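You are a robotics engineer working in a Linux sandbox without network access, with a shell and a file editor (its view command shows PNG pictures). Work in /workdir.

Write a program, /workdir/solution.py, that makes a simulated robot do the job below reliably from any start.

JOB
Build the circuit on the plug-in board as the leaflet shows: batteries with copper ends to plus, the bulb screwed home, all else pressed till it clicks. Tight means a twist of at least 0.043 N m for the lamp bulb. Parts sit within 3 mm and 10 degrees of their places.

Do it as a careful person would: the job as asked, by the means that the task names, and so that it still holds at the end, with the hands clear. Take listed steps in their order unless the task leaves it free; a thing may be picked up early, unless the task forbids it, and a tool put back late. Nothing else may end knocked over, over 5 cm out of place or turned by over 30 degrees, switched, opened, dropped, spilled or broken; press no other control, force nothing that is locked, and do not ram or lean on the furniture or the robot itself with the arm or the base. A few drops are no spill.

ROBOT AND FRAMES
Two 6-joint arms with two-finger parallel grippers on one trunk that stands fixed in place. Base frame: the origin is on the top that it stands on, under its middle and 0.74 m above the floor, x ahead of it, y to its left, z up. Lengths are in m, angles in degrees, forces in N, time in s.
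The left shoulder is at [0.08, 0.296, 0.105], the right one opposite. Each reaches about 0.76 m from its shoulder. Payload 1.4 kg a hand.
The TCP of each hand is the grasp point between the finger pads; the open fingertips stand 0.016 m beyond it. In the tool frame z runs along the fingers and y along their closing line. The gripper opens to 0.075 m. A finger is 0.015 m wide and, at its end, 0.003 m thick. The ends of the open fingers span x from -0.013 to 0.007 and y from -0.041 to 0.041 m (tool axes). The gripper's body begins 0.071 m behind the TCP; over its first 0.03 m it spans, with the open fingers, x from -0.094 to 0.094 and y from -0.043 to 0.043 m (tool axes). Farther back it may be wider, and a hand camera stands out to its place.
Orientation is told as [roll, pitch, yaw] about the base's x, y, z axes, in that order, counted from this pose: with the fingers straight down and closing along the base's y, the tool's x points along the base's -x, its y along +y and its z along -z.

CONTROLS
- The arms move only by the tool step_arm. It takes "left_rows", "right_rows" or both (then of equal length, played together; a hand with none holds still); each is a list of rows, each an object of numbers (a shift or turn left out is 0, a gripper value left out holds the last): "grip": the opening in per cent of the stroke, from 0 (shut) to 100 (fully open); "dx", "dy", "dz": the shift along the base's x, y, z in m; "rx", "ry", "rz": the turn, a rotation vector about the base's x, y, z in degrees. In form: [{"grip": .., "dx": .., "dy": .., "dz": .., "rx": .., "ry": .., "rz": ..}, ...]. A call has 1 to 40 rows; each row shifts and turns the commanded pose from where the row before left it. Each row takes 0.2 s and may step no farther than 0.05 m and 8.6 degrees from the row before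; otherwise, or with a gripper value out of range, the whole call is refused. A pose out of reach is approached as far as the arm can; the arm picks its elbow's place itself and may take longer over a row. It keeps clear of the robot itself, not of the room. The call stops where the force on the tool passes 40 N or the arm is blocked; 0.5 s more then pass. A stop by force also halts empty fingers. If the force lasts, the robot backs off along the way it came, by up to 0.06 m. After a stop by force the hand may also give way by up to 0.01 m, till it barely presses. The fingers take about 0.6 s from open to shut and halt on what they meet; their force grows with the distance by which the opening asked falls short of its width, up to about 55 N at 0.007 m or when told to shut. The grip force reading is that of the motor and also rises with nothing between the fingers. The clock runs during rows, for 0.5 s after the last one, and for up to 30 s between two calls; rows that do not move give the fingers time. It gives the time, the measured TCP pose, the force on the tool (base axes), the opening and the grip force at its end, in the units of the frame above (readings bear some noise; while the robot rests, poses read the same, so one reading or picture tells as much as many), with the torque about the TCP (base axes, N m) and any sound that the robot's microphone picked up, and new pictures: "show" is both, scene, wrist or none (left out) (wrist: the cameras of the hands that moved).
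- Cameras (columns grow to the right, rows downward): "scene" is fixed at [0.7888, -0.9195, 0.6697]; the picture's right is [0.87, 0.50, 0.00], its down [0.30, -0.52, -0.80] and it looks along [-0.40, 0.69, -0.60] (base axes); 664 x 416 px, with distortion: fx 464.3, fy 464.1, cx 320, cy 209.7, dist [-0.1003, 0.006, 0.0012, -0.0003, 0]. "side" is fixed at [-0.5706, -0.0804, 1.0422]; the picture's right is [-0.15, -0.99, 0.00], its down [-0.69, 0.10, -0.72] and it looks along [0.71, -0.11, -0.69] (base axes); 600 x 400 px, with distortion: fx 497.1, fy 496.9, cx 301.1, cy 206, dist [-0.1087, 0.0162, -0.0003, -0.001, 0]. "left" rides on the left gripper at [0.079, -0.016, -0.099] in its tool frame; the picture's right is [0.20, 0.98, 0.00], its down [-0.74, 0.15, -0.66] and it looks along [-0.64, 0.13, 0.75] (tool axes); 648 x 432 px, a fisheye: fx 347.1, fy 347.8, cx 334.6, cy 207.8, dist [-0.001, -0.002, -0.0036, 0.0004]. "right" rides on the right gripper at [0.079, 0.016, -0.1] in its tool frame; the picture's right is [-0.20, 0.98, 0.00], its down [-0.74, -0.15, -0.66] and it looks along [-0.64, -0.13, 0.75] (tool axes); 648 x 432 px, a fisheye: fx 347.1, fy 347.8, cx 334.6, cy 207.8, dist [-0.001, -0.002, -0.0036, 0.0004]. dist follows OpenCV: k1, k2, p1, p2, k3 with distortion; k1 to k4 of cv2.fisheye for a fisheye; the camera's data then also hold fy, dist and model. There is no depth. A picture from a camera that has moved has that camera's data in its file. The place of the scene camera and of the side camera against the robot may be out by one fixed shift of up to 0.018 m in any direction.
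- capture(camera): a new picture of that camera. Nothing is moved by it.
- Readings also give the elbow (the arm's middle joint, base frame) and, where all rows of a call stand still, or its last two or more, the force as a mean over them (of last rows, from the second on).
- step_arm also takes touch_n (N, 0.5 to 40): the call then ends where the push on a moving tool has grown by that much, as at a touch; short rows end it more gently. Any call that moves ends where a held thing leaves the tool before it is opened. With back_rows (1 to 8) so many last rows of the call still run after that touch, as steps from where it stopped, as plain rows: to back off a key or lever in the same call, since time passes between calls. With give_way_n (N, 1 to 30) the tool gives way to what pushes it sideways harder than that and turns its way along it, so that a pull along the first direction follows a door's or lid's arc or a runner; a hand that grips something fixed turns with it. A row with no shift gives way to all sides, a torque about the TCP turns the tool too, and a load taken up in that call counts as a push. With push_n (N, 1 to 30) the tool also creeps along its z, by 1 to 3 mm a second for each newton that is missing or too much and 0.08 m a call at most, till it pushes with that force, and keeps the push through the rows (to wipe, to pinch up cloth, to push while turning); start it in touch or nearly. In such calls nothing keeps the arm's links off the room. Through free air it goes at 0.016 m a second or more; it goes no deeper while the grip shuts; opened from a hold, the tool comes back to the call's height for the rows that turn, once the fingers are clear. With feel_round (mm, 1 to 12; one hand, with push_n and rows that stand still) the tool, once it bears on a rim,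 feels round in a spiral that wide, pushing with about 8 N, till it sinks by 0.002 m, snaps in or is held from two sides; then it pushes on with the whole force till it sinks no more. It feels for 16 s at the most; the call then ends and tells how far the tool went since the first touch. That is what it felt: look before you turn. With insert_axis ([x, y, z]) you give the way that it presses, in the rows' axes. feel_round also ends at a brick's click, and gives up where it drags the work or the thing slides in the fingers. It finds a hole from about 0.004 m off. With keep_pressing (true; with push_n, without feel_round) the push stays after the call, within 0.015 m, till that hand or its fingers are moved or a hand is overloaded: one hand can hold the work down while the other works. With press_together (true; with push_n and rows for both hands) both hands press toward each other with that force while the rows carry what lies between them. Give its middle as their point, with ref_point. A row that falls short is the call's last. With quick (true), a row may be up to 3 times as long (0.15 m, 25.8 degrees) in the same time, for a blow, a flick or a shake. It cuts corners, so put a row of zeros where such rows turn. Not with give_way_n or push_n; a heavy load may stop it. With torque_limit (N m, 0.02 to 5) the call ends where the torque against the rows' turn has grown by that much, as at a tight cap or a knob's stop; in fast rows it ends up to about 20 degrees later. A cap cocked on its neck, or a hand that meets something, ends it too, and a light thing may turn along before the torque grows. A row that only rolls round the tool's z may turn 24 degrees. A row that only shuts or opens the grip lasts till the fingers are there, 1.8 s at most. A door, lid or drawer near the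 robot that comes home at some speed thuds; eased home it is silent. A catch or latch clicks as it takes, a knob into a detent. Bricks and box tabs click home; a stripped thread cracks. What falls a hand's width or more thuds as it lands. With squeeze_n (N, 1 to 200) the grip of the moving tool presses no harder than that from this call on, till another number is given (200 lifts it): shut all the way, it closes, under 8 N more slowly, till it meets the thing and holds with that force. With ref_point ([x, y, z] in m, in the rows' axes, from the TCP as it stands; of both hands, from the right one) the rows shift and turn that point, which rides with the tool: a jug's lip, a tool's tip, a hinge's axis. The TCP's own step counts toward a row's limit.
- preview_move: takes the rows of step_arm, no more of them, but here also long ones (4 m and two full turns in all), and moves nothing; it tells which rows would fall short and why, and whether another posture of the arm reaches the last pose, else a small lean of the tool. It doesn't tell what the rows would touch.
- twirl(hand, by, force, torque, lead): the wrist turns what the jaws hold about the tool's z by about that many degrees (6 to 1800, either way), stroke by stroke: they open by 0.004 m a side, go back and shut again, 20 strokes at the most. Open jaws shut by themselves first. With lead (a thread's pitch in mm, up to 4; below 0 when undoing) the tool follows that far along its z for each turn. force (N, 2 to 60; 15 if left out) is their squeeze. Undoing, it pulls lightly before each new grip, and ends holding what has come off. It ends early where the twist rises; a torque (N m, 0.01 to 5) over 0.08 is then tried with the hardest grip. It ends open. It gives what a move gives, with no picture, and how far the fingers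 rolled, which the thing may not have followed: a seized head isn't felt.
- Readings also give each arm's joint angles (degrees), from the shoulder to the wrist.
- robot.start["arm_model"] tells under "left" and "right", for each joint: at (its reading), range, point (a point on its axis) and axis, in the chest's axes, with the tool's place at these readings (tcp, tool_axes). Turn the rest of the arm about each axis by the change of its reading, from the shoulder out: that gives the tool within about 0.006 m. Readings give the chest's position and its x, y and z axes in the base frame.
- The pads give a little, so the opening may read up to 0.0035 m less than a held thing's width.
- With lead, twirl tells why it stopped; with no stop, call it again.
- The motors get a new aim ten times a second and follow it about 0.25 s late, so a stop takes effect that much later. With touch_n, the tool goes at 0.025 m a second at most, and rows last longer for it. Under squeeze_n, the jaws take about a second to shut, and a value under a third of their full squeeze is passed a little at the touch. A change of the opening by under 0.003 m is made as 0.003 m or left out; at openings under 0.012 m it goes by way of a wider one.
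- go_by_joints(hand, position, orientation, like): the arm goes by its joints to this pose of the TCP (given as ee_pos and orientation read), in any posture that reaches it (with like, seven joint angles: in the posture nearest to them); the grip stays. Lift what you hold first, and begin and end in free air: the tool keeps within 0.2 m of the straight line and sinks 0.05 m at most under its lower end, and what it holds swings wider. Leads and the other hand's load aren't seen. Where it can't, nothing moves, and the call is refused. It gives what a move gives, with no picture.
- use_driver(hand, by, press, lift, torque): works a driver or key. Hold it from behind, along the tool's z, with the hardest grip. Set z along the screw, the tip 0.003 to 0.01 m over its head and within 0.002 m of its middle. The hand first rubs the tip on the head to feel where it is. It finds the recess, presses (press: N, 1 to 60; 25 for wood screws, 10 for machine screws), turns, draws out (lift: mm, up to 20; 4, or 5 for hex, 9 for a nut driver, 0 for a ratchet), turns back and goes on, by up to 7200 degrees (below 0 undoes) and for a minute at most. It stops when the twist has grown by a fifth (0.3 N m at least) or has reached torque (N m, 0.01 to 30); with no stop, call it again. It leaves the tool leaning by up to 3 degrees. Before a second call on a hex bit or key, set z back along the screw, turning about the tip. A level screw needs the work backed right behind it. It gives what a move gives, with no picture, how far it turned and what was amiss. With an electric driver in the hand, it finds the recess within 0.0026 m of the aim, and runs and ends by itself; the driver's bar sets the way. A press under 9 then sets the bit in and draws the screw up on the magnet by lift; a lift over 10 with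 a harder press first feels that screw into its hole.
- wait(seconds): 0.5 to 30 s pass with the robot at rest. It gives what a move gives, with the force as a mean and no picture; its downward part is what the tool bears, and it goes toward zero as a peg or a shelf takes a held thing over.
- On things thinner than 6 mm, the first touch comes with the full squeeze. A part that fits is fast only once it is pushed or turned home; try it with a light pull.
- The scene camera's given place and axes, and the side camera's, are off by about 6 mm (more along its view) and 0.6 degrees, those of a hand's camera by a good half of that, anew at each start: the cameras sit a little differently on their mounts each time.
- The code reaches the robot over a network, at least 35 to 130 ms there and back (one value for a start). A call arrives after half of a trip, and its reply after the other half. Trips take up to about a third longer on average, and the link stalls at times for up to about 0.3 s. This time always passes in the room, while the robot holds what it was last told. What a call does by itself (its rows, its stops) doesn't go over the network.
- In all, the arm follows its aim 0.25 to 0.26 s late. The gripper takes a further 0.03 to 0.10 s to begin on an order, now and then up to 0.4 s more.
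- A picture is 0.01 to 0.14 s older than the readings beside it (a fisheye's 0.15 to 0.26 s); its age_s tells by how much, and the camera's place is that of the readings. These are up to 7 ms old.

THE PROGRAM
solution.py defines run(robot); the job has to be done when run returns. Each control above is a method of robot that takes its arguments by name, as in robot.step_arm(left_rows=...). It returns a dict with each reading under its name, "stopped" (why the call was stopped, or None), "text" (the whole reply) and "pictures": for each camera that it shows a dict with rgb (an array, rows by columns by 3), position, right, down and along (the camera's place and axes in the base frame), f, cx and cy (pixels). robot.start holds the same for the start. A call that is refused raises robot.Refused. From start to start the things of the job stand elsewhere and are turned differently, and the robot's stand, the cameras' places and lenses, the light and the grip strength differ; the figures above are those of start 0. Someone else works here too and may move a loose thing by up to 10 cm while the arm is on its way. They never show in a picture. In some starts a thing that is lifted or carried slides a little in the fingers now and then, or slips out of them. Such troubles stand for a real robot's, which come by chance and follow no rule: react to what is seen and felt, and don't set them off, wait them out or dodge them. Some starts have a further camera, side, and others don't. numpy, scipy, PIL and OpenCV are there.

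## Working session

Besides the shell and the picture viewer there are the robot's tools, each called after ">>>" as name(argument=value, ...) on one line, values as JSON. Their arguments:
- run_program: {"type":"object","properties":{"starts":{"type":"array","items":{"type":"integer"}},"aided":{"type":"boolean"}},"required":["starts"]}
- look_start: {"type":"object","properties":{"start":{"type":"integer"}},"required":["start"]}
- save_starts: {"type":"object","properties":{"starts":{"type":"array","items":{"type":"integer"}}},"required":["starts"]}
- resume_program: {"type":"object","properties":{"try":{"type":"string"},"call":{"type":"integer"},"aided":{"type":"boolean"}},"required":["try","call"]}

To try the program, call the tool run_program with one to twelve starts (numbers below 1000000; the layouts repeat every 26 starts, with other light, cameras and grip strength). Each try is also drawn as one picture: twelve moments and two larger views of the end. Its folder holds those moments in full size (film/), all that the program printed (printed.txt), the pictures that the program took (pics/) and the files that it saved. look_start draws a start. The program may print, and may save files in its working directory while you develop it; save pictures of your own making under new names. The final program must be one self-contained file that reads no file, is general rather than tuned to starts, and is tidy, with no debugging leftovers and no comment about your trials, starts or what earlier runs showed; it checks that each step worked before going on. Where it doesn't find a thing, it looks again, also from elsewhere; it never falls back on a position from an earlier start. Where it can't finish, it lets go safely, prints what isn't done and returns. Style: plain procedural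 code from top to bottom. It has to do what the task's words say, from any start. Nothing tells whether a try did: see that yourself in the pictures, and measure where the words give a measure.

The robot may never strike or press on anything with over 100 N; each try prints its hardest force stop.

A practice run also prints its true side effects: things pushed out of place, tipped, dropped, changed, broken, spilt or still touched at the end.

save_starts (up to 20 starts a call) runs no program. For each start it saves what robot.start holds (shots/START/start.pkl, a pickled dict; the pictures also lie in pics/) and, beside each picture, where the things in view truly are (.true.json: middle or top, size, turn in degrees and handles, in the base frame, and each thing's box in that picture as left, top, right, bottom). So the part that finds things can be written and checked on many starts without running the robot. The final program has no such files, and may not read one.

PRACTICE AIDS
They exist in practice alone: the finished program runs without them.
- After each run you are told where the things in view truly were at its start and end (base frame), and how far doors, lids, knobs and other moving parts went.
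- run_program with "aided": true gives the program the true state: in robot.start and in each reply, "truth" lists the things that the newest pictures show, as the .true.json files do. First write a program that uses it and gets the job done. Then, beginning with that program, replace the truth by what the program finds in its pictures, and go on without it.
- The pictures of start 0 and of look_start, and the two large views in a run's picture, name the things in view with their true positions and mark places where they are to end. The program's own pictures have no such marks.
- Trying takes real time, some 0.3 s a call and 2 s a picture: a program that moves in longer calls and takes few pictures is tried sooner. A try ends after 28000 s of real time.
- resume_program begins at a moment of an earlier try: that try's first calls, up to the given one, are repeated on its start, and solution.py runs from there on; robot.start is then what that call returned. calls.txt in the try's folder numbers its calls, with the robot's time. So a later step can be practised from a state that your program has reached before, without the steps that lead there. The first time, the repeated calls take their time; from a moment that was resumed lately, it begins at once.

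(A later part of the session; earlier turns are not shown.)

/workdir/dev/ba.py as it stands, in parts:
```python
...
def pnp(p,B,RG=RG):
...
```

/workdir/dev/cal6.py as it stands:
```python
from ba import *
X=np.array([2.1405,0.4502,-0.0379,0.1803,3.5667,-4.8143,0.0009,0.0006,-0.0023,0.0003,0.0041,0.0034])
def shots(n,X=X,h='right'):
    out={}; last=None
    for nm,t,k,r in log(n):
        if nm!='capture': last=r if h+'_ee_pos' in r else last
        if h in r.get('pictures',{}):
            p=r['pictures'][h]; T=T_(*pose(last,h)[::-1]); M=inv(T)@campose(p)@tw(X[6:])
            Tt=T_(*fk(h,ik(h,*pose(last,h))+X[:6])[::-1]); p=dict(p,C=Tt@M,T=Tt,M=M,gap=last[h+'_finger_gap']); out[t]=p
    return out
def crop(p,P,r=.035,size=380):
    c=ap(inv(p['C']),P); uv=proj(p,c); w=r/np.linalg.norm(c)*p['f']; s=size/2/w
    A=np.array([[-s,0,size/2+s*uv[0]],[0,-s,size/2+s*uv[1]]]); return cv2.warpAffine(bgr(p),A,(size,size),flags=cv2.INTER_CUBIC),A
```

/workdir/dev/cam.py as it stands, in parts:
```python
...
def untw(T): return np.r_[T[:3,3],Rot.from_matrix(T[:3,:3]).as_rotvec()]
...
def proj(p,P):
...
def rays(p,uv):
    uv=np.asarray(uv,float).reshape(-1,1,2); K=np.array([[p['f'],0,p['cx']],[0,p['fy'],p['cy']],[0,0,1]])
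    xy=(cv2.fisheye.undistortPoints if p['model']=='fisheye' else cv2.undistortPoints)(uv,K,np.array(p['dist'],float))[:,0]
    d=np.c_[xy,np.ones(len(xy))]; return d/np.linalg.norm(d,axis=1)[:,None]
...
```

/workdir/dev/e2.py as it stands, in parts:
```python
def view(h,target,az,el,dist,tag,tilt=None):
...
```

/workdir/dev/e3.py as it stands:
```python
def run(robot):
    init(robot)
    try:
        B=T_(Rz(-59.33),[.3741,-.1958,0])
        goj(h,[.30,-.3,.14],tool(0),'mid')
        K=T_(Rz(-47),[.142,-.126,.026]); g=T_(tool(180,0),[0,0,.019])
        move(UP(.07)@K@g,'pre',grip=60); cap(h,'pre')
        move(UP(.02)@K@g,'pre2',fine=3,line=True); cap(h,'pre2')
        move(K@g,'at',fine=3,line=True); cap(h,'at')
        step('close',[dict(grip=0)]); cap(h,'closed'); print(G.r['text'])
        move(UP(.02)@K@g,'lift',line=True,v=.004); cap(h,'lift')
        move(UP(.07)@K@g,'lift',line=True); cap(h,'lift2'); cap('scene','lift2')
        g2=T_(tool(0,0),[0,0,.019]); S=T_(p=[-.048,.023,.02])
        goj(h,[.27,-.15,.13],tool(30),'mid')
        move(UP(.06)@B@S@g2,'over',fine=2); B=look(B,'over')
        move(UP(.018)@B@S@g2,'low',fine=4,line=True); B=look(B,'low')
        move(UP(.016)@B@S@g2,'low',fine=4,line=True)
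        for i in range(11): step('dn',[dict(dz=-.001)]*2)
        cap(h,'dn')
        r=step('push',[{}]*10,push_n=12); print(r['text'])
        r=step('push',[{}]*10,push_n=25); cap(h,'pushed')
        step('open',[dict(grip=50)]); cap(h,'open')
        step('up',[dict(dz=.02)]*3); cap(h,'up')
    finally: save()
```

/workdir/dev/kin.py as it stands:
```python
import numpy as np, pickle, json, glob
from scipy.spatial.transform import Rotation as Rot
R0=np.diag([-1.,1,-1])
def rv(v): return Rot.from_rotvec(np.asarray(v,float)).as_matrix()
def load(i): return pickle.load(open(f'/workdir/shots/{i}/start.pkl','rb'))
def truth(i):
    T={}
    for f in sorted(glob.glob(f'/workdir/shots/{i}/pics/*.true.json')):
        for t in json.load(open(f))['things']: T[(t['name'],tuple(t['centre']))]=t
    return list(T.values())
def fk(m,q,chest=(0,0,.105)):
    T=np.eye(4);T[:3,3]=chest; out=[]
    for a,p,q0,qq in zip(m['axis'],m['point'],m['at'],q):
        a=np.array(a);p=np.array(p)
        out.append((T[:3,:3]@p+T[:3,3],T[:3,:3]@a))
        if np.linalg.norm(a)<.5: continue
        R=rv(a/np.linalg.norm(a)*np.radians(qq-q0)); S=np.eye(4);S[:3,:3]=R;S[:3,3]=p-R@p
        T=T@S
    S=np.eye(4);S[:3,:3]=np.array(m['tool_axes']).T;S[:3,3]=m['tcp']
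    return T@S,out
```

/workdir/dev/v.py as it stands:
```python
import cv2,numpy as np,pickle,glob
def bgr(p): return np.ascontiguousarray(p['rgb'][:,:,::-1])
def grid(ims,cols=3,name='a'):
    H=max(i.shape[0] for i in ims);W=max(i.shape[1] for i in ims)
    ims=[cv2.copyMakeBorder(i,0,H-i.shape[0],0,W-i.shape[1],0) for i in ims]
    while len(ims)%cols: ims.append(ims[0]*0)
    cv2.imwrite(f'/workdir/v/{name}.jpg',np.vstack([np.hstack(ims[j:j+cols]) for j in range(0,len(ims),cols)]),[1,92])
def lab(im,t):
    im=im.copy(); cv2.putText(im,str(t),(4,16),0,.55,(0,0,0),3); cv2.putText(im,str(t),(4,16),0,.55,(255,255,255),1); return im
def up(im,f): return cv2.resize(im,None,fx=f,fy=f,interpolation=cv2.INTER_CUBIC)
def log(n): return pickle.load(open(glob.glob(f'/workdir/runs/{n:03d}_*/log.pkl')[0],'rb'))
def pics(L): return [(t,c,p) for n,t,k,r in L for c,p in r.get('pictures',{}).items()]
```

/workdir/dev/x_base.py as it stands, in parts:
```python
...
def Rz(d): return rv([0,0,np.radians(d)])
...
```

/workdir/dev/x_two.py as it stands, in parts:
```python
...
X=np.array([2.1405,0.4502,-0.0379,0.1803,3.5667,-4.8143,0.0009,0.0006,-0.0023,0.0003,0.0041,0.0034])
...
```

View /workdir/v/a.jpg

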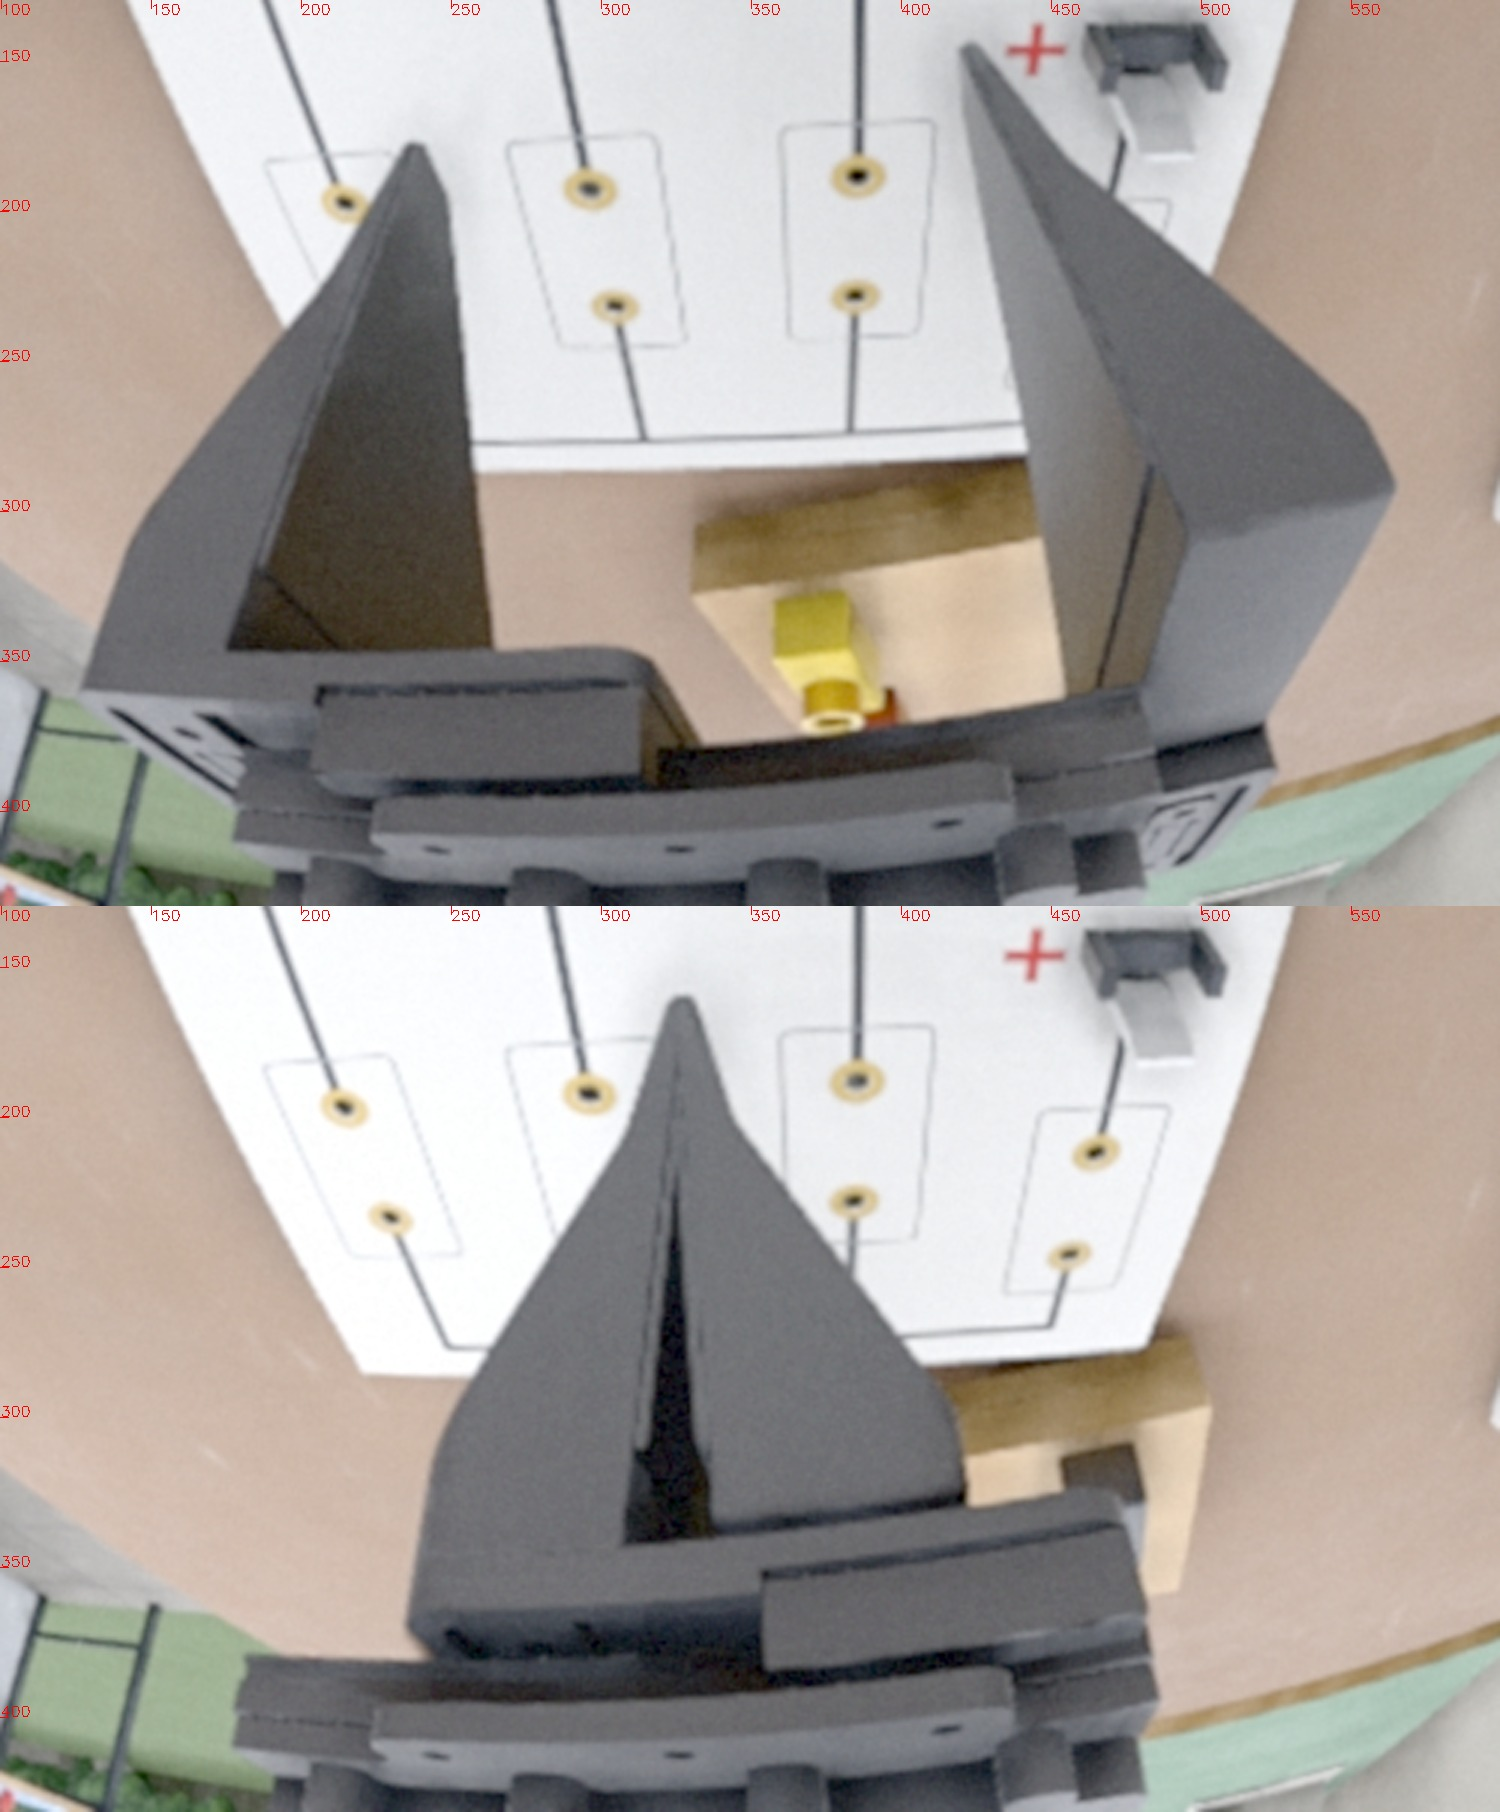

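```bash
cd /workdir/dev; python3 -c "
from cal6 import *
d=shots(6); p=d['g100']; M=p['M']
F=dict(tip=[(238.3,177.3),(423,144),(325.5,160),(328.5,159.5)],far=[(249.3,196.3),(420.7,161.3),None,None],knee=[(211.3,217),(455.7,182),(309.7,206),(345.3,202.7)],sh=[(144.7,308),(553.7,268),(245.3,311),(416.3,297.7)],base=[(128,359),None,(235.3,369.3),None],base2=[None,(564.3,292),None,(421.7,326)],ib=[(175.7,345.7),(495.7,308),(307,342),(337,336.3)],pad=[(185.7,319.7),(484,283.7),(312,310),(333,309)])
for n,U in F.items():
    def f(x):
        o=[]
        for k,u in enumerate(U):
            if u: s=(-1,1)[k%2]; o.append(proj(p,ap(inv(M),[x[0],s*(x[1]+(.0375 if k<2 else 0)),x[2]]))-u)
        return np.concatenate(o+[[(x[1]*1e5 if n=='far' else 0)]])
    r=least_squares(f,[0,0,-.02]); print(n,np.round(r.x*1000,1),np.round(r.fun,1))
for u in [(264.7,345.7),(454.7,361.3),(256,280),(442,280)]:
    dd=M[:3,:3]@rays(p,u)[0]; y=-.0375 if u[0]<300 else .0375; print(u,M[:3,3]+dd*(y-M[1,3])/dd[1])
for n,(a,b) in dict(rail=[(224,397),(437,387)],slide=[(316,350),(472,326)]).items(): pass
"
python3 -c "
from cal6 import *
d=shots(6); ims=[]
B=T_(Rz(-59),[.374,-.196,0])
for t in ('motor43','buz0','link0','motor0'):
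    p=d[t]; q=dict(p,position=p['C'][:3,3],right=p['C'][:3,0],down=p['C'][:3,1],along=p['C'][:3,2]); o=pnp(q,B)
    if not o: continue
    print(t,len(o[1]),o[3],untw(inv(p['C'])@B@o[0])); C=o[0]
    im=up(bgr(p),3)
    for z in (.02,.01,.004,0):
        for a,b in (((-.12,-.095),(-.12,.095)),((-.12,-.095),(.12,-.095))):
            for u in proj(p,ap(inv(C),np.linspace([*a,z],[*b,z],30))): cv2.circle(im,tuple(np.int32(u*3+1)),1,(0,0,255),-1)
    u=proj(p,ap(inv(C),[-.12,-.03,0]))*3; x,y=np.int32(np.clip(u-300,0,[1344,696])); ims.append(im[y:y+600,x:x+600])
grid(ims,3)
"
```

```text
tip [ 5.6  1.1 15.3] [-0.3 -0.4 -2.3  0.4 -2.   0.5  0.1  0.1  0. ]
far [-4.1  0.  15.5] [-1.2 -2.8 -1.2  3.   0. ]
knee [  4.8   6.8 -10.4] [ 0.3  4.5 -3.7  0.4 -3.2 -0.2 -0.3 -3.2  0. ]
sh [  3.3  24.5 -51. ] [-2.4  8.4 -7.8 -1.2 -3.9  1.5  0.4 -5.2  0. ]
base [  4.7  22.8 -68.8] [-0.3  2.9 -0.  -2.4  0. ]
base2 [  7.4  23.9 -63. ] [ 0.4  1.5 -0.2 -1.4  0. ]
ib [  7.4   4.  -63.2] [-0.4 -1.9 -2.1  4.  -2.5 -2.3  0.3  0.4  0. ]
pad [  7.2   3.1 -54.9] [-0.7 -0.7 -3.1  1.5 -2.3  0.7  0.3 -0.8  0. ]
(264.7, 345.7) [-0.0452 -0.0375 -0.0367]
(454.7, 361.3) [-0.0407  0.0375 -0.0546]
(256, 280) [-0.0274 -0.0375 -0.0144]
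(442, 280) [-0.028   0.0375 -0.0264]Traceback (most recent call last):
  File "<string>", line 14, in <module>
    grid(ims,3)
    ~~~~^^^^^^^
  File "/workdir/dev/v.py", line 4, in grid
    H=max(i.shape[0] for i in ims);W=max(i.shape[1] for i in ims)
ValueError: max() iterable argument is empty
```

View /workdir/v/a.jpg

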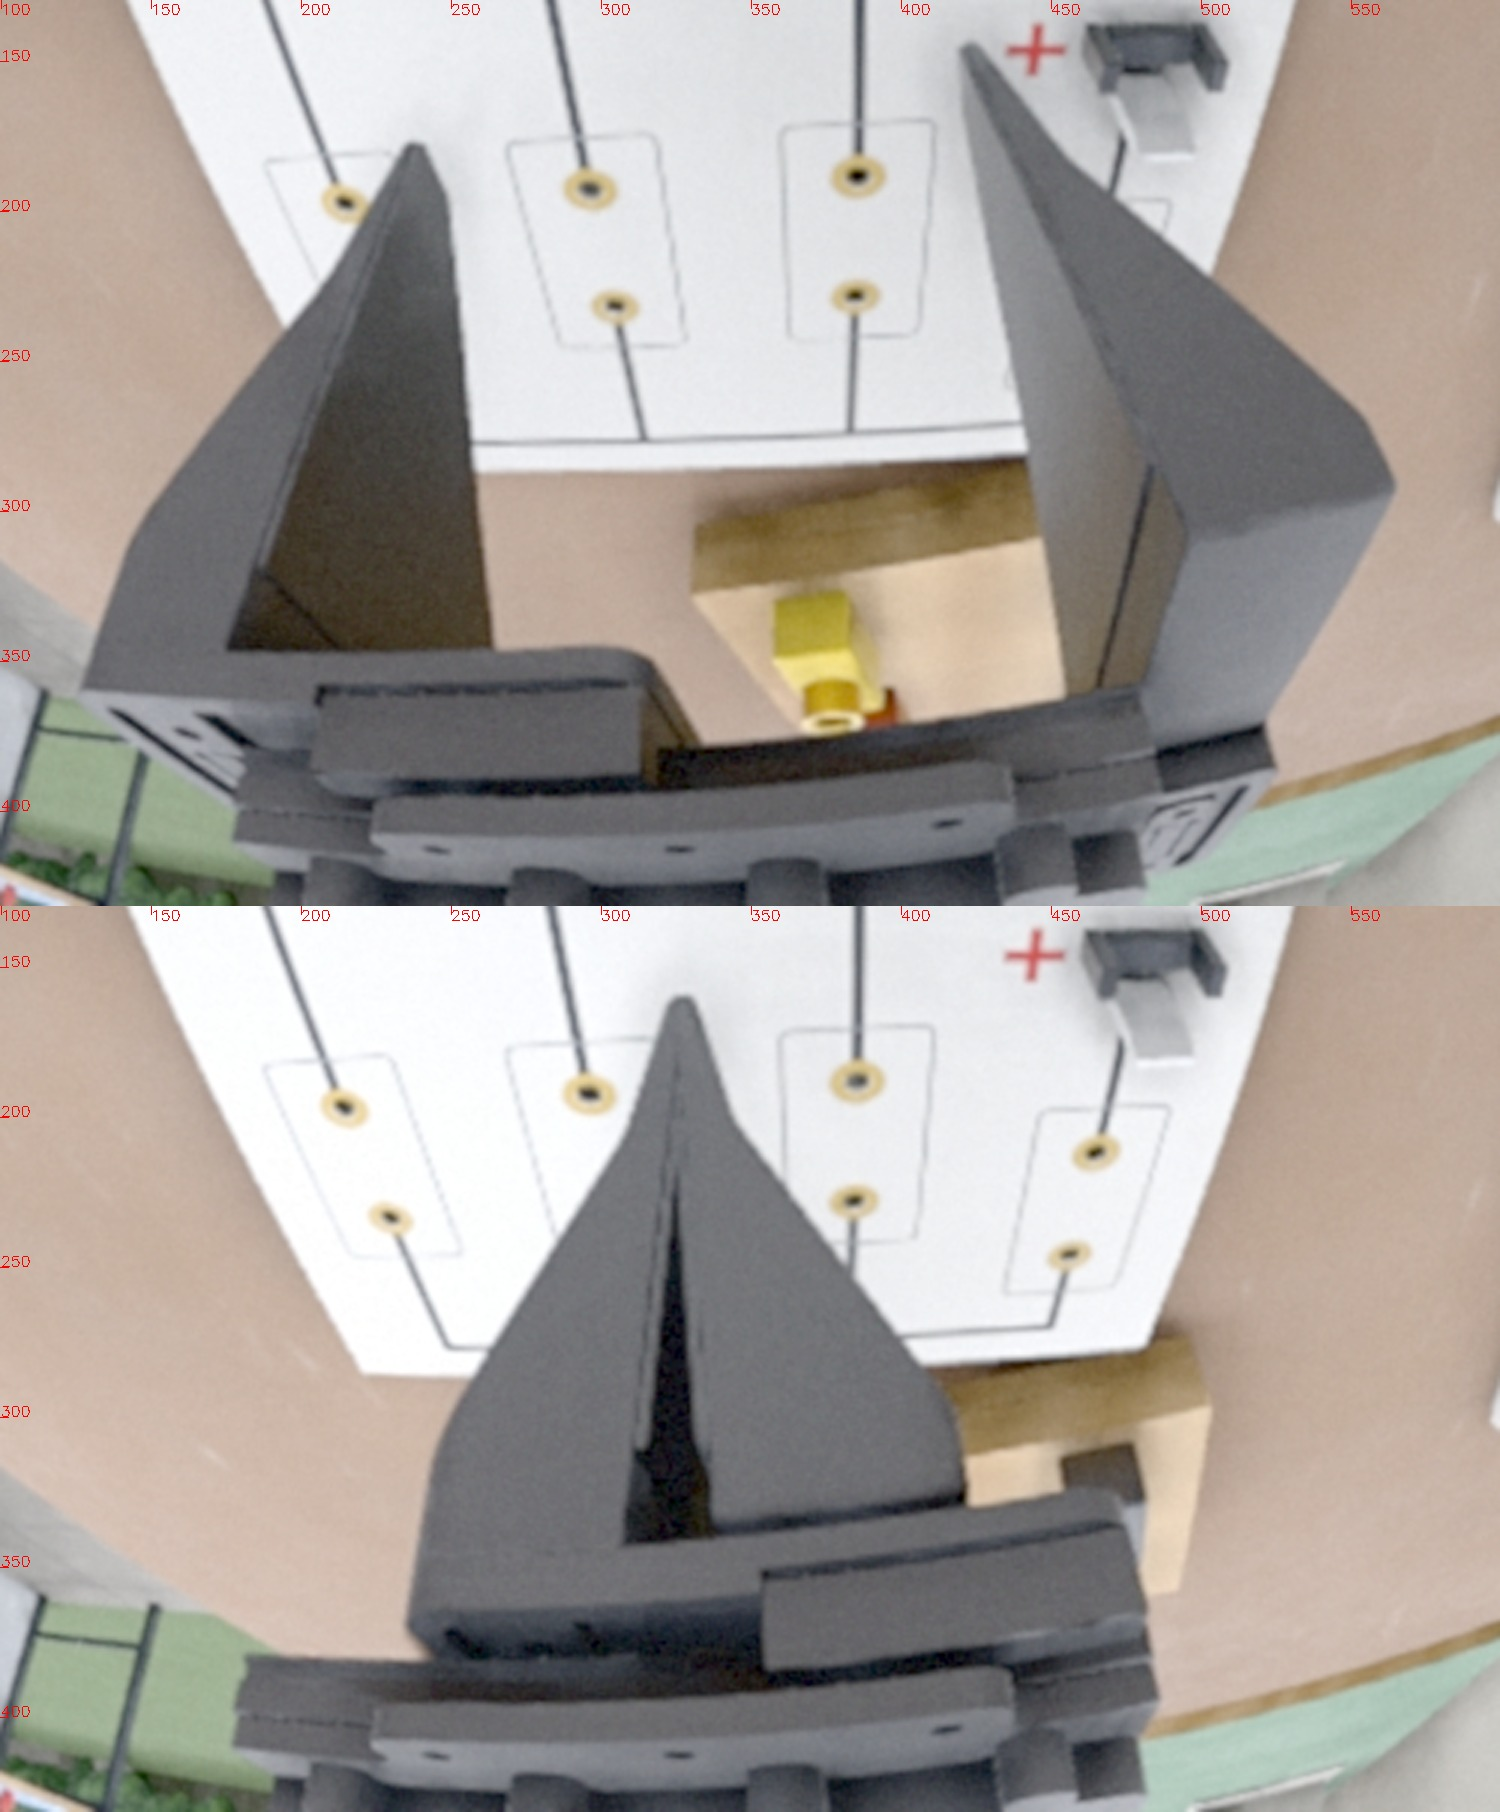

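```bash
cd /workdir/dev
python3 -c "
from kin import *
import collections
D=collections.defaultdict(list)
for i in range(26):
    T=truth(i)
    for H in T:
        if 'holder' not in H['name']: continue
        a=np.radians(H['yaw']);R=np.array([[np.cos(a),np.sin(a)],[-np.sin(a),np.cos(a)]])
        for t in T:
            d=R@(np.array(t['centre'][:2])-H['centre'][:2])
            if t is not H and abs(d).max()<.06 and t['yaw']==H['yaw']: D[H['name'],t['name'],d[0]>.01,d[1]>.01].append([*d,*t['foot_top_z']])
for k in sorted(D): print(k[:2],len(D[k]),np.round(np.mean(D[k],0)*1000,1),np.round(np.std(D[k],0)*1000,1))
"
cat > p1_geometry.py <<'E'
"""Builds the plug-in circuit of the leaflet.

Every thing is modelled by convex solids.  Its pose is found by fitting the outlines of these solids to the
pictures.  The arm is calibrated on the board, and each grip and each insertion is aimed with the hand's camera.
Poses are 4 x 4 matrices in the base frame; lengths are in m and angles in degrees unless a comment says otherwise.
"""
from types import SimpleNamespace

import cv2
import numpy as np
from scipy.optimize import least_squares
from scipy.spatial import ConvexHull
from scipy.spatial.transform import Rotation


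class Trouble(Exception):
    """A step that can't be finished."""


# ---------------------------------------------------------------- poses

def shift(x=0.0, y=0.0, z=0.0):
    pose = np.eye(4)
    pose[:3, 3] = x, y, z
    return pose


def turn(axis, degrees):
    c, s = np.cos(np.radians(degrees)), np.sin(np.radians(degrees))
    i, j = {"x": (1, 2), "y": (2, 0), "z": (0, 1)}[axis]
    pose = np.eye(4)
    pose[i, i], pose[i, j], pose[j, i], pose[j, j] = c, -s, s, c
    return pose


def inverse(pose):
    out = np.eye(4)
    out[:3, :3] = pose[:3, :3].T
    out[:3, 3] = -pose[:3, :3].T @ pose[:3, 3]
    return out


def carry(pose, points):
    return np.asarray(points, float) @ pose[:3, :3].T + pose[:3, 3]


def from_vector(vector):
    """The pose of a shift (m) and a rotation vector (rad)."""
    pose = shift(*vector[:3])
    pose[:3, :3] = cv2.Rodrigues(np.array(vector[3:6], float))[0]
    return pose


def to_vector(pose):
    return np.r_[pose[:3, 3], Rotation.from_matrix(pose[:3, :3]).as_rotvec()]


def difference(start, end):
    """Shift and rotation vector from one pose to another, in the base's axes."""
    return np.r_[end[:3, 3] - start[:3, 3], Rotation.from_matrix(end[:3, :3] @ start[:3, :3].T).as_rotvec()]


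def nudged(pose, step):
    """The pose after a step as given by difference()."""
    out = from_vector(np.r_[0, 0, 0, step[3:]]) @ pose
    out[:3, 3] = pose[:3, 3] + step[:3]
    return out


def apart(a, b):
    """Distance and angle between two poses."""
    step = difference(a, b)
    return np.linalg.norm(step[:3]), np.degrees(np.linalg.norm(step[3:]))


def heading(pose):
    return np.degrees(np.arctan2(pose[1, 0], pose[0, 0]))


def spread(x, y, z, about_x, about_y, about_z):
    """Standard deviations of a pose, from mm and degrees."""
    return np.r_[np.array([x, y, z]) / 1000, np.radians([about_x, about_y, about_z])]


# ---------------------------------------------------------------- the arm

SIDE = {"left": 1.0, "right": -1.0}
JOINT_LOW = np.array([-148.0, -88, 2, -88, 2, -118])
JOINT_HIGH = np.array([173.0, 118, 175, 88, 178, 118])
UPPER_ARM, FOREARM, WRIST, WRIST_TO_TCP = 0.264, (0.245, 0.06), 0.074, (0.044, 0.0, 0.1663)
FINGERS_DOWN = turn("y", 180)
STROKE = 0.075


def arm_foot(hand):
    return np.array([0.06, 0.3 * SIDE[hand], 0.105])


def arm_frames(hand, q):
    """Frames of the shoulder, the elbow, the forearm's end, the wrist and the TCP."""
    s = -SIDE[hand]
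    shoulder = shift(*arm_foot(hand)) @ turn("z", s * q[0]) @ shift(0.02) @ turn("y", q[1])
    elbow = shoulder @ shift(z=UPPER_ARM) @ turn("y", q[2] - 90)
    forearm = elbow @ shift(FOREARM[0], 0, FOREARM[1]) @ turn("y", q[3])
    wrist = forearm @ shift(WRIST) @ turn("z", s * (90 - q[4]))
    return shoulder, elbow, forearm, wrist, wrist @ turn("x", s * q[5]) @ turn("y", 90) @ shift(*WRIST_TO_TCP)


def tool_pose(hand, q):
    return arm_frames(hand, q)[-1]


def joint_angles(hand, pose):
    """The joint angles that give this pose with the elbow up; None if it lies too far."""
    s = -SIDE[hand]
    wrist = carry(pose, -np.array(WRIST_TO_TCP)) - arm_foot(hand)
    bearing = np.degrees(np.arctan2(wrist[1], wrist[0]))
    local = turn("z", -bearing) @ pose
    pitch = np.degrees(np.arctan2(-local[2, 2], local[0, 2]))
    swing = np.degrees(np.arcsin(np.clip(local[1, 2], -1, 1)))
    rest = turn("z", -swing) @ turn("y", -pitch) @ local
    roll = np.degrees(np.arctan2(rest[2, 1], rest[1, 1]))
    out = np.hypot(wrist[0], wrist[1]) - 0.02 - WRIST * np.cos(np.radians(pitch))
    up = wrist[2] + WRIST * np.sin(np.radians(pitch))
    forearm = np.hypot(*FOREARM)
    cosine = (out * out + up * up - UPPER_ARM ** 2 - forearm ** 2) / (2 * UPPER_ARM * forearm)
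    if abs(cosine) > 1:
        return None
    bend = np.arccos(cosine)
    lift = np.degrees(np.arctan2(out, up) - np.arctan2(forearm * np.sin(bend), UPPER_ARM + forearm * cosine))
    elbow = np.degrees(bend + np.arctan2(FOREARM[1], FOREARM[0]))
    return np.array([s * bearing, lift, elbow, pitch - lift - elbow + 90, 90 - s * swing, s * roll])

E
cat > p2_shapes.py <<'E'

# ---------------------------------------------------------------- the shapes of things (sizes in mm)

COLOURS = {"table": (160, 122, 102), "wood": (185, 148, 95), "white": (230, 230, 235), "black": (45, 48, 55),
           "brass": (220, 180, 105), "gold": (205, 155, 35), "steel": (165, 165, 172), "glass": (210, 210, 205),
           "red": (180, 32, 40), "yellow": (205, 182, 35), "green": (42, 125, 45), "blue": (35, 75, 170),
           "teal": (40, 135, 145), "copper": (225, 128, 60), "orange": (220, 112, 32), "hand": (55, 55, 60)}


def solid(points, colour, printed=False):
    """A convex solid round these points; a printed one is seen but is in nobody's way."""
    points = np.array(points, float) / 1000
    hull = ConvexHull(points)
    ends, sides = [], []
    for face, neighbours in enumerate(hull.neighbors):
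        for corner, other in enumerate(neighbours):
            if other > face and hull.equations[face, :3] @ hull.equations[other, :3] < 0.9999:
                ends.append(points[np.delete(hull.simplices[face], corner)])
                sides.append(hull.equations[[face, other], :3])
    middle = (points.min(0) + points.max(0)) / 2
    planes = hull.equations[np.unique(hull.equations.round(6) + 0.0, axis=0, return_index=True)[1]]
    return SimpleNamespace(planes=planes, ends=np.array(ends), sides=np.array(sides), colour=colour, printed=printed,
                           corners=points[hull.vertices], middle=middle,
                           radius=np.linalg.norm(points - middle, axis=1).max())


def box(length, width, low, high, colour, x=0, y=0, printed=False):
    return solid([(x + a * length / 2, y + b * width / 2, z) for a in (-1, 1) for b in (-1, 1) for z in (low, high)],
                 colour, printed)


def lathe(profile, colour, x=0, y=0, lying=False, printed=False):
    """A round solid from (diameter, height) pairs, about z or, lying, about x."""
    angles = np.radians(np.arange(0, 360, 18))
    points = np.array([(x + d / 2 * np.cos(a), y + d / 2 * np.sin(a), z) for d, z in profile for a in angles])
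    return solid(points[:, [2, 0, 1]] if lying else points, colour, printed)


def rod(diameter, low, high, colour, **where):
    return lathe([(diameter, low), (diameter, high)], colour, **where)


BOARD_TOP, HOLDER_TOP, TRAY_TOP, BODY = 20, 26, 12, 20
SOCKETS = [(68, 69), (48, 23), (-48, 23), (48, -23), (-48, -23), (48, -69), (-48, -69)]
CLIPS = [(-74, 69), (-12, 69)]


def board_shape():
    top = BOARD_TOP
    shape = [box(240, 190, 0, top, "white")]
    wires = [(1.6, 139.6, x, 0) for x in (-108, 108)] + [(30, 1.6, 35, 69), (22, 1.6, 97, 69)]
    wires += [(length, 1.6, x, y) for y in (23, -23, -69) for length, x in ((42, -87), (60, 0), (42, 87))]
    shape += [box(length, width, top - 1, top + 0.02, "black", x, y, True) for length, width, x, y in wires]
    for x, y in SOCKETS:
        for end in (-15, 15):
            shape.append(rod(9.6, top - 1, top + 0.04, "brass", x=x + end, y=y, printed=True))
            shape.append(rod(3.8, top - 1, top + 0.06, "black", x=x + end, y=y, printed=True))
    for x, y in CLIPS:
        shape += [box(a, b, top - 1, top + 0.02, "red", x + 20, y - 18, True) for a, b in ((10, 1.6), (1.6, 10))]
        shape.append(box(10, 1.6, top - 1, top + 0.02, "black", x - 20, y - 18, True))
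        for end in (-1, 1):
            shape.append(box(5, 20, top, top + 5, "black", x + 18 * end, y))
            shape += [box(5, 3, top, top + 15, "black", x + 18 * end, y + side) for side in (-9, 9)]
            shape.append(box(3, 10, top, top + 20, "steel", x + 27.5 * end, y))
    return shape


def block_shape(colour, *on_top):
    return [box(50, 22, 0, BODY, colour), *on_top, *(rod(4, -12, 0, "brass", x=x) for x in (-15, 15))]


def propeller_shape():
    blade = [(6, -2, 3), (6, 2, 5), (22, -8, 1), (22, 8, 7), (28, -5, 2), (28, 5, 6), (30, 0, 4), (18, 0, 5)]
    return [rod(14, 0, 22, "orange")] + [solid(carry(turn("z", a), blade), "orange") for a in (0, 120, 240)]


SHAPES = {
    "board": board_shape(),
    "leaflet": [solid([(x, y, z) for x in (-210, 210) for y, z in ((0, 0), (186, 265), (4, 0), (190, 263))], "white")],
    "large holder": [box(144, 144, 0, HOLDER_TOP, "wood")],
    "small holder": [box(144, 144, 0, HOLDER_TOP, "wood")],
    "battery holder": [box(70, 90, 0, TRAY_TOP, "wood")] + [box(5, 18, TRAY_TOP, 19, "wood", x, y)
                                                            for x in (-16, 16) for y in (-22, 22)],
    "bulb holder": [box(70, 110, 0, TRAY_TOP, "wood"), rod(21, TRAY_TOP, 21, "wood", y=-35)],
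    "switch": block_shape("red", rod(16, BODY, 21.5, "steel"), rod(11, BODY, 29, "black")),
    "lamp": block_shape("yellow", rod(16, BODY, 31, "gold")),
    "motor": block_shape("blue", rod(20, BODY, 44, "steel"), rod(3, 44, 56, "steel")),
    "buzzer": block_shape("green", rod(20, BODY, 29, "black"), rod(4, 28, 29.1, "steel", printed=True)),
    "link": block_shape("black", box(36, 5, BODY - 1, BODY + 0.3, "gold", printed=True)),
    "battery": [rod(14, -24, 12, "teal", lying=True), rod(14, 12, 24, "copper", lying=True)],
    "bulb": [lathe([(10, 12), (18, 19), (20, 25), (17, 31), (9, 35)], "glass"), rod(10, 0, 12, "steel")],
    "propeller": propeller_shape(),
}

FINGER = [[(x, y, z) for z, near, far, thick in levels for x in (near, far) for y in (0, thick)]
          for levels in ([(15.5, 6, -4, 2), (-10, 7, -21, 7)], [(-10, 7, -21, 7), (-51, 7, -47, 25), (-68, 7, -47, 25)])]
FINGERS = {side: [solid(np.array(part) * (1, side, 1), "hand") for part in FINGER] for side in (-1, 1)}
PALM = [box(66, 130, -110, -62, "hand", x=-25)]


def hand_shapes(tool, gap):
    """The gripper as a list of (pose, shape)."""
    return [(tool @ shift(y=side * gap / 2), FINGERS[side]) for side in (-1, 1)] + [(tool, PALM)]

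E
cat > p3_vision.py <<'E'

# ---------------------------------------------------------------- seeing

NAMES = list(COLOURS)
SHADING = 0.4  # weight of brightness against hue


def tone(rgb):
    """Colour in coordinates whose differences don't depend on the light's strength or cast."""
    mix = np.array([[SHADING / 3] * 3, [0.5, -0.5, 0], [0.25, 0.25, -0.5]], np.float32)
    return np.log(np.asarray(rgb, np.float32) + 15) @ mix.T


TONES = tone([COLOURS[name] for name in NAMES])


def given_pose(picture):
    u, _, v = np.linalg.svd(np.c_[picture["right"], picture["down"], picture["along"]])
    pose = shift(*picture["position"])
    pose[:3, :3] = u @ v
    return pose


def make_view(picture, pose, hand=()):
    rgb = picture["rgb"].astype(np.float32)
    return SimpleNamespace(rgb=rgb, tone=tone(cv2.GaussianBlur(rgb, (0, 0), 0.7)), pose=pose, hand=list(hand),
                           focal=np.array([picture["f"], picture["fy"]]), size=np.array(rgb.shape[1::-1]),
                           centre=np.array([picture["cx"], picture["cy"]]), dist=np.array(picture["dist"], float),
                           fisheye=picture["model"] == "fisheye")


def project(view, points):
    """Pixels of points of the base frame; far outside the picture for points that the lens can't see."""
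    x, y, z = np.moveaxis(carry(inverse(view.pose), points), -1, 0)
    k, r = view.dist, np.hypot(x, y) + 1e-9
    angle = np.arctan2(r, z)
    if view.fisheye:
        a = angle ** 2
        scale = angle * (1 + a * (k[0] + a * (k[1] + a * (k[2] + a * k[3])))) / r
        u, v = x * scale, y * scale
    else:
        x, y = x / np.maximum(z, 1e-3), y / np.maximum(z, 1e-3)
        a = x * x + y * y
        scale = 1 + a * (k[0] + a * (k[1] + a * k[4]))
        u = x * scale + 2 * k[2] * x * y + k[3] * (a + 2 * x * x)
        v = y * scale + 2 * k[3] * x * y + k[2] * (a + 2 * y * y)
    return np.where((angle < (1.35 if view.fisheye else 0.95))[..., None],
                    np.stack([u, v], -1) * view.focal + view.centre, -1e4)


def sight_lines(view, pixels):
    lens = np.array([[view.focal[0], 0, view.centre[0]], [0, view.focal[1], view.centre[1]], [0, 0, 1]])
    undistort = cv2.fisheye.undistortPoints if view.fisheye else cv2.undistortPoints
    flat = undistort(np.array(pixels, float).reshape(-1, 1, 2), lens, view.dist)[:, 0]
    lines = np.c_[flat, np.ones(len(flat))]
    return lines / np.linalg.norm(lines, axis=1)[:, None] @ view.pose[:3, :3].T


def on_level(view, pixel, height):
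    line = sight_lines(view, pixel)[0]
    return view.pose[:3, 3] + line * (height - view.pose[2, 3]) / min(line[2], -1e-3)


def in_picture(view, pixels, border=0):
    return ((pixels >= border) & (pixels <= view.size - 1 - border)).all(-1)


def sample(image, pixels):
    grid = np.ascontiguousarray(pixels.reshape(len(pixels), -1, 2), np.float32)
    values = cv2.remap(image, grid, None, cv2.INTER_LINEAR, borderMode=cv2.BORDER_REPLICATE)
    return values.reshape(pixels.shape[:-1] + image.shape[2:])


def cast(origin, lines, scene):
    """Distance and colour of the first solid that each line meets; the table where it meets none."""
    distance, colour = np.full(len(lines), 9.0), np.zeros(len(lines), int)
    for pose, shape in scene:
        start, way = carry(inverse(pose), origin), lines @ pose[:3, :3]
        for part in shape:
            to_middle = part.middle - start
            near = np.flatnonzero(to_middle @ to_middle - (way @ to_middle) ** 2 < part.radius ** 2)
            if len(near):
                slope = way[near] @ part.planes[:, :3].T + 1e-12
                cut = -(part.planes[:, :3] @ start + part.planes[:, 3]) / slope
                enter, leave = np.where(slope < 0, cut, -9).max(1), np.where(slope > 0, cut, 9).min(1)
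                hit = (enter < leave) & (enter > 0) & (enter < distance[near])
                distance[near[hit]], colour[near[hit]] = enter[hit], NAMES.index(part.colour)
    return distance, colour


def outline(view, group, others=(), spacing=3.0):
    """Points on the visible borders between the colours of a group of (pose, shape), among other such things."""
    eye = view.pose[:3, 3]
    points, ways, outward, colours = [], [], [], []
    for pose, shape in group:
        local_eye = carry(inverse(pose), eye)
        for part in shape:
            facing = np.einsum("esk,ek->es", part.sides, local_eye - part.ends[:, 0]) > 0
            rim = facing[:, 0] != facing[:, 1]
            first, along = part.ends[rim, 0], part.ends[rim, 1] - part.ends[rim, 0]
            length = np.linalg.norm(along, axis=1)
            steps = length * view.focal[0] / np.linalg.norm(local_eye - first - along / 2, axis=1) / spacing
            total = np.r_[0, np.cumsum(steps)]
            marks = np.arange(0.5, total[-1])
            edge = np.searchsorted(total, marks) - 1
            local = first[edge] + along[edge] * ((marks - total[edge]) / steps[edge])[:, None]
            points.append(carry(pose, local))
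            ways.append(along[edge] / length[edge, None] @ pose[:3, :3].T)
            outward.append((local - part.corners.mean(0)) @ pose[:3, :3].T)
            colours.append(np.full(len(edge), NAMES.index(part.colour)))
    points, ways, outward, colours = (np.concatenate(a) for a in (points, ways, outward, colours))
    pixels = project(view, points)
    normals = (project(view, points + 1e-4 * ways) - pixels)[:, ::-1] * (1, -1)
    normals /= np.linalg.norm(normals, axis=1)[:, None] + 1e-12
    normals *= np.sign(((project(view, points + 0.01 * outward) - pixels) * normals).sum(1))[:, None]
    keep = in_picture(view, pixels, 3)
    points, pixels, normals, colours = points[keep], pixels[keep], normals[keep], colours[keep]
    behind, keep = colours, np.zeros(len(points), bool)
    if len(points):
        probes = pixels[:, None] + normals[:, None] * np.array([-0.4, 1.0, -5, 5])[:, None]
        depth, seen = cast(eye, sight_lines(view, probes), [*group, *others, *view.hand])
        depth, seen = depth.reshape(-1, 4) - np.linalg.norm(points - eye, axis=1)[:, None], seen.reshape(-1, 4)
        behind = seen[:, 1]
        keep = (seen[:, 0] == colours) & (depth[:, :2].min(1) > -0.006) & (seen != NAMES.index("hand")).all(1)
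        keep &= np.linalg.norm(TONES[colours] - TONES[behind], axis=1) > 0.1
    return SimpleNamespace(points=points[keep], pixels=pixels[keep], normals=normals[keep], colours=colours[keep],
                           step=(TONES[colours] - TONES[behind])[keep])


def agreement(border, inner, outer):
    """How well pairs of tones across each border point show the expected step, from 0 to about 1."""
    size = np.linalg.norm(border.step, axis=1)[:, None]
    found = inner - outer
    along = np.einsum("nkc,nc->nk", found, border.step / size)
    across = np.sqrt(np.maximum((found ** 2).sum(2) - along ** 2, 0))
    return np.maximum(along - 0.5 * across, 0) / size


def find_edges(view, border, reach):
    """Offset along each normal to the best edge within reach, and that edge's strength."""
    offsets = np.arange(-reach - 1.5, reach + 1.6, 0.5)
    line = border.pixels[:, None] + border.normals[:, None] * offsets[:, None]
    aside = border.normals[:, None, ::-1] * (1, -1)
    tones = sum(sample(view.tone, line + k * aside) for k in (-1, 0, 1)) / 3
    strength = agreement(border, tones[:, :-6], tones[:, 6:])
    best = (strength * np.exp(-0.3 * (offsets[3:-3] / reach) ** 2)).argmax(1)
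    rows, offset = np.arange(len(best)), offsets[best + 3]
    window = np.arange(-2, 2.1, 0.5)
    for _ in range(2):
        line = border.pixels[:, None] + border.normals[:, None] * (offset[:, None] + window)[..., None]
        rgb = sum(sample(view.rgb, line + k * aside) for k in (-1, 0, 1))
        way = rgb[:, :3].sum(1) - rgb[:, -3:].sum(1)
        slope = np.maximum(np.einsum("nkc,nc->nk", rgb[:, :-1] - rgb[:, 1:], way), 0) ** 2 + 1e-9
        offset = offset + slope @ (window[1:] - 0.25) / slope.sum(1)
    return offset, strength[rows, best]


def fit(view, pose, members, doubt, others=(), reaches=(8, 5, 3, 2), expected=None):
    """Fits a rigid group of (offset, shape) to the picture, from a pose with this doubt in its own axes.

    Gives the pose, the share of the outline that was found, the number of outline points and the information matrix.
    """
    expected = pose if expected is None else expected
    result = SimpleNamespace(pose=pose, share=0.0, count=0, information=np.zeros((6, 6)))
    for reach in reaches:
        border = outline(view, [(pose @ offset, shape) for offset, shape in members], others)
        if len(border.points) < 8:
            return result
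        offset, strength = find_edges(view, border, reach)
        goal = (border.pixels * border.normals).sum(1) + offset
        local = carry(inverse(pose), border.points)
        trust = np.clip((strength - 0.15) / 0.3, 0, 1)

        def misses(trial):
            return (project(view, carry(trial, local)) * border.normals).sum(1) - goal

        slopes = np.stack([misses(pose @ from_vector(1e-5 * axis)) - misses(pose) for axis in np.eye(6)], 1) / 1e-5
        for width in np.geomspace(reach, max(0.5, reach / 5), 5):
            miss = misses(pose)
            weight = trust / (1 + (miss / width) ** 2) ** 2 / max(1.0, reach / 3) ** 2
            information = slopes.T @ (slopes * weight[:, None])
            pull = slopes.T @ (weight * miss) + to_vector(inverse(expected) @ pose) / doubt ** 2
            pose = pose @ from_vector(-np.linalg.solve(information + np.diag(doubt ** -2.0), pull))
        found = (trust > 0.3) & (abs(misses(pose)) < 1.2)
        result = SimpleNamespace(pose=pose, share=found.mean(), count=len(found), information=information)
    return result

E
cat > dv.py <<'E'
# dev helpers on top of the parts
import glob,pickle,time
for f in sorted(glob.glob('/workdir/dev/p[0-9]_*.py')): exec(compile(open(f).read(),f,'exec'))
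from v import grid,lab,up,log as runlog
np.set_printoptions(precision=4,suppress=True,linewidth=170)
U=np.array([1e3,1e3,1e3,57.3,57.3,57.3])
def rpose(r,h):
    T=shift(*r[h+'_ee_pos']); T[:3,:3]=Rotation.from_euler('xyz',r[h+'_orientation'],degrees=True).as_matrix(); return T@FINGERS_DOWN
X0=np.array([2.1405,0.4502,-0.0379,0.1803,3.5667,-4.8143,0.0009,0.0006,-0.0023,0.0003,0.0041,0.0034])
def views(n,X=X0,h='right'):
    out=[]; last=None
    for nm,t,k,r in runlog(n):
        if nm!='capture' and h+'_ee_pos' in r: last=r
        if h in r.get('pictures',{}):
            p=r['pictures'][h]; T=rpose(last,h); M=inverse(T)@given_pose(p)@from_vector(X[6:]); q=joint_angles(h,T)
            Tt=tool_pose(h,q+X[:6]); g=last[h+'_finger_gap']; v=make_view(p,Tt@M,hand_shapes(Tt,g)); v.tool=Tt;v.tag=t;v.q=q;v.M=M;v.gap=g; out.append(v)
    return out
def draw(v,group,others=(),at=None,r=None,size=450,edges=False):
    b=outline(v,group,others,spacing=2.)
    if at is None: lo,hi=(b.pixels.min(0),b.pixels.max(0)) if len(b.pixels) else (np.zeros(2),v.size); c=(lo+hi)/2; w=(hi-lo).max()/2+12
    else: c=project(v,at); w=r/np.linalg.norm(at-v.pose[:3,3])*v.focal[0]
    s=size/2/w; A=np.array([[s,0,size/2-s*c[0]],[0,s,size/2-s*c[1]]]); im=cv2.warpAffine(np.ascontiguousarray(v.rgb[:,:,::-1]).astype('u1'),A,(size,size),flags=cv2.INTER_CUBIC)
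    for u in b.pixels: cv2.circle(im,tuple(np.int32((A@[*u,1])*16)),14,(255,0,255),-1,cv2.LINE_AA,4)
    return lab(im,getattr(v,'tag',''))
I4=np.eye(4)
E
cat > t1.py <<'E'
from dv import *
V={v.tag:v for v in views(6)}
B=shift(.3741,-.1958)@turn('z',-59.33); ims=[]
for t in ('C-59','C31','C110','motor43'):
    v=V[t]; t0=time.time(); r=fit(v,B,[(I4,SHAPES['board'])],spread(3,3,3,1,1,1)); print(t,r.share,r.count,np.round(to_vector(inverse(B)@r.pose)*U,1),time.time()-t0)
    ims.append(draw(v,[(r.pose,SHAPES['board'])],at=carry(r.pose,[-.04,.069,.03] if t[0]=='C' else [-.1,-.02,.01]),r=.07 if t[0]=='C' else .12,size=800))
grid(ims,2)
E
python3 t1.py
```

```text
('battery holder', 'battery') 5 [ -0.8 -20.8  15.   31. ] [0.3 0.2 0.  0. ]
('battery holder', 'battery') 5 [-0.8 23.3 15.  31. ] [0.1 0.3 0.  0. ]
('bulb holder', 'lamp bulb') 24 [  0. -36.  12.  47.] [0.4 0.4 0.  0. ]
('bulb holder', 'toy propeller') 24 [ 4.5 18.  12.  34. ] [0.4 0.4 0.  0. ]
('large block holder', 'lamp block') 23 [-40.1 -40.   14.   57. ] [0.3 0.5 0.  0. ]
('large block holder', 'link block') 23 [-39.9  40.   14.   46. ] [0.4 0.4 0.  0. ]
('large block holder', 'link block') 23 [39.9 40.1 14.  46. ] [0.5 0.5 0.  0. ]
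('large block holder', 'switch block') 23 [ 39.9 -40.2  14.   55. ] [0.4 0.4 0.  0. ]
('small block holder', 'buzzer block') 26 [34.9 44.9 14.  55. ] [0.5 0.4 0.  0. ]
('small block holder', 'link block') 26 [ 35. -45.  14.  46.] [0.5 0.3 0.  0. ]
('small block holder', 'motor block') 26 [-35.1  -0.   14.   82. ] [0.4 0.3 0.  0. ]
C-59 0.7645951035781544 1062 [-1.4  1.2  1.3  0.7 -0.   0.5] 0.07274842262268066
C31 0.7544973544973544 945 [-2.3  1.8  1.3  0.5  0.7  0.9] 0.06062960624694824
C110 0.8288633461047255 783 [-3.8 -0.3  1.6  0.3  0.8  0.8] 0.058133840560913086
motor43 0.3917525773195876 679 [-1.7  4.3 -0.1 -0.1  1.8  0.4] 0.0582432746887207
```

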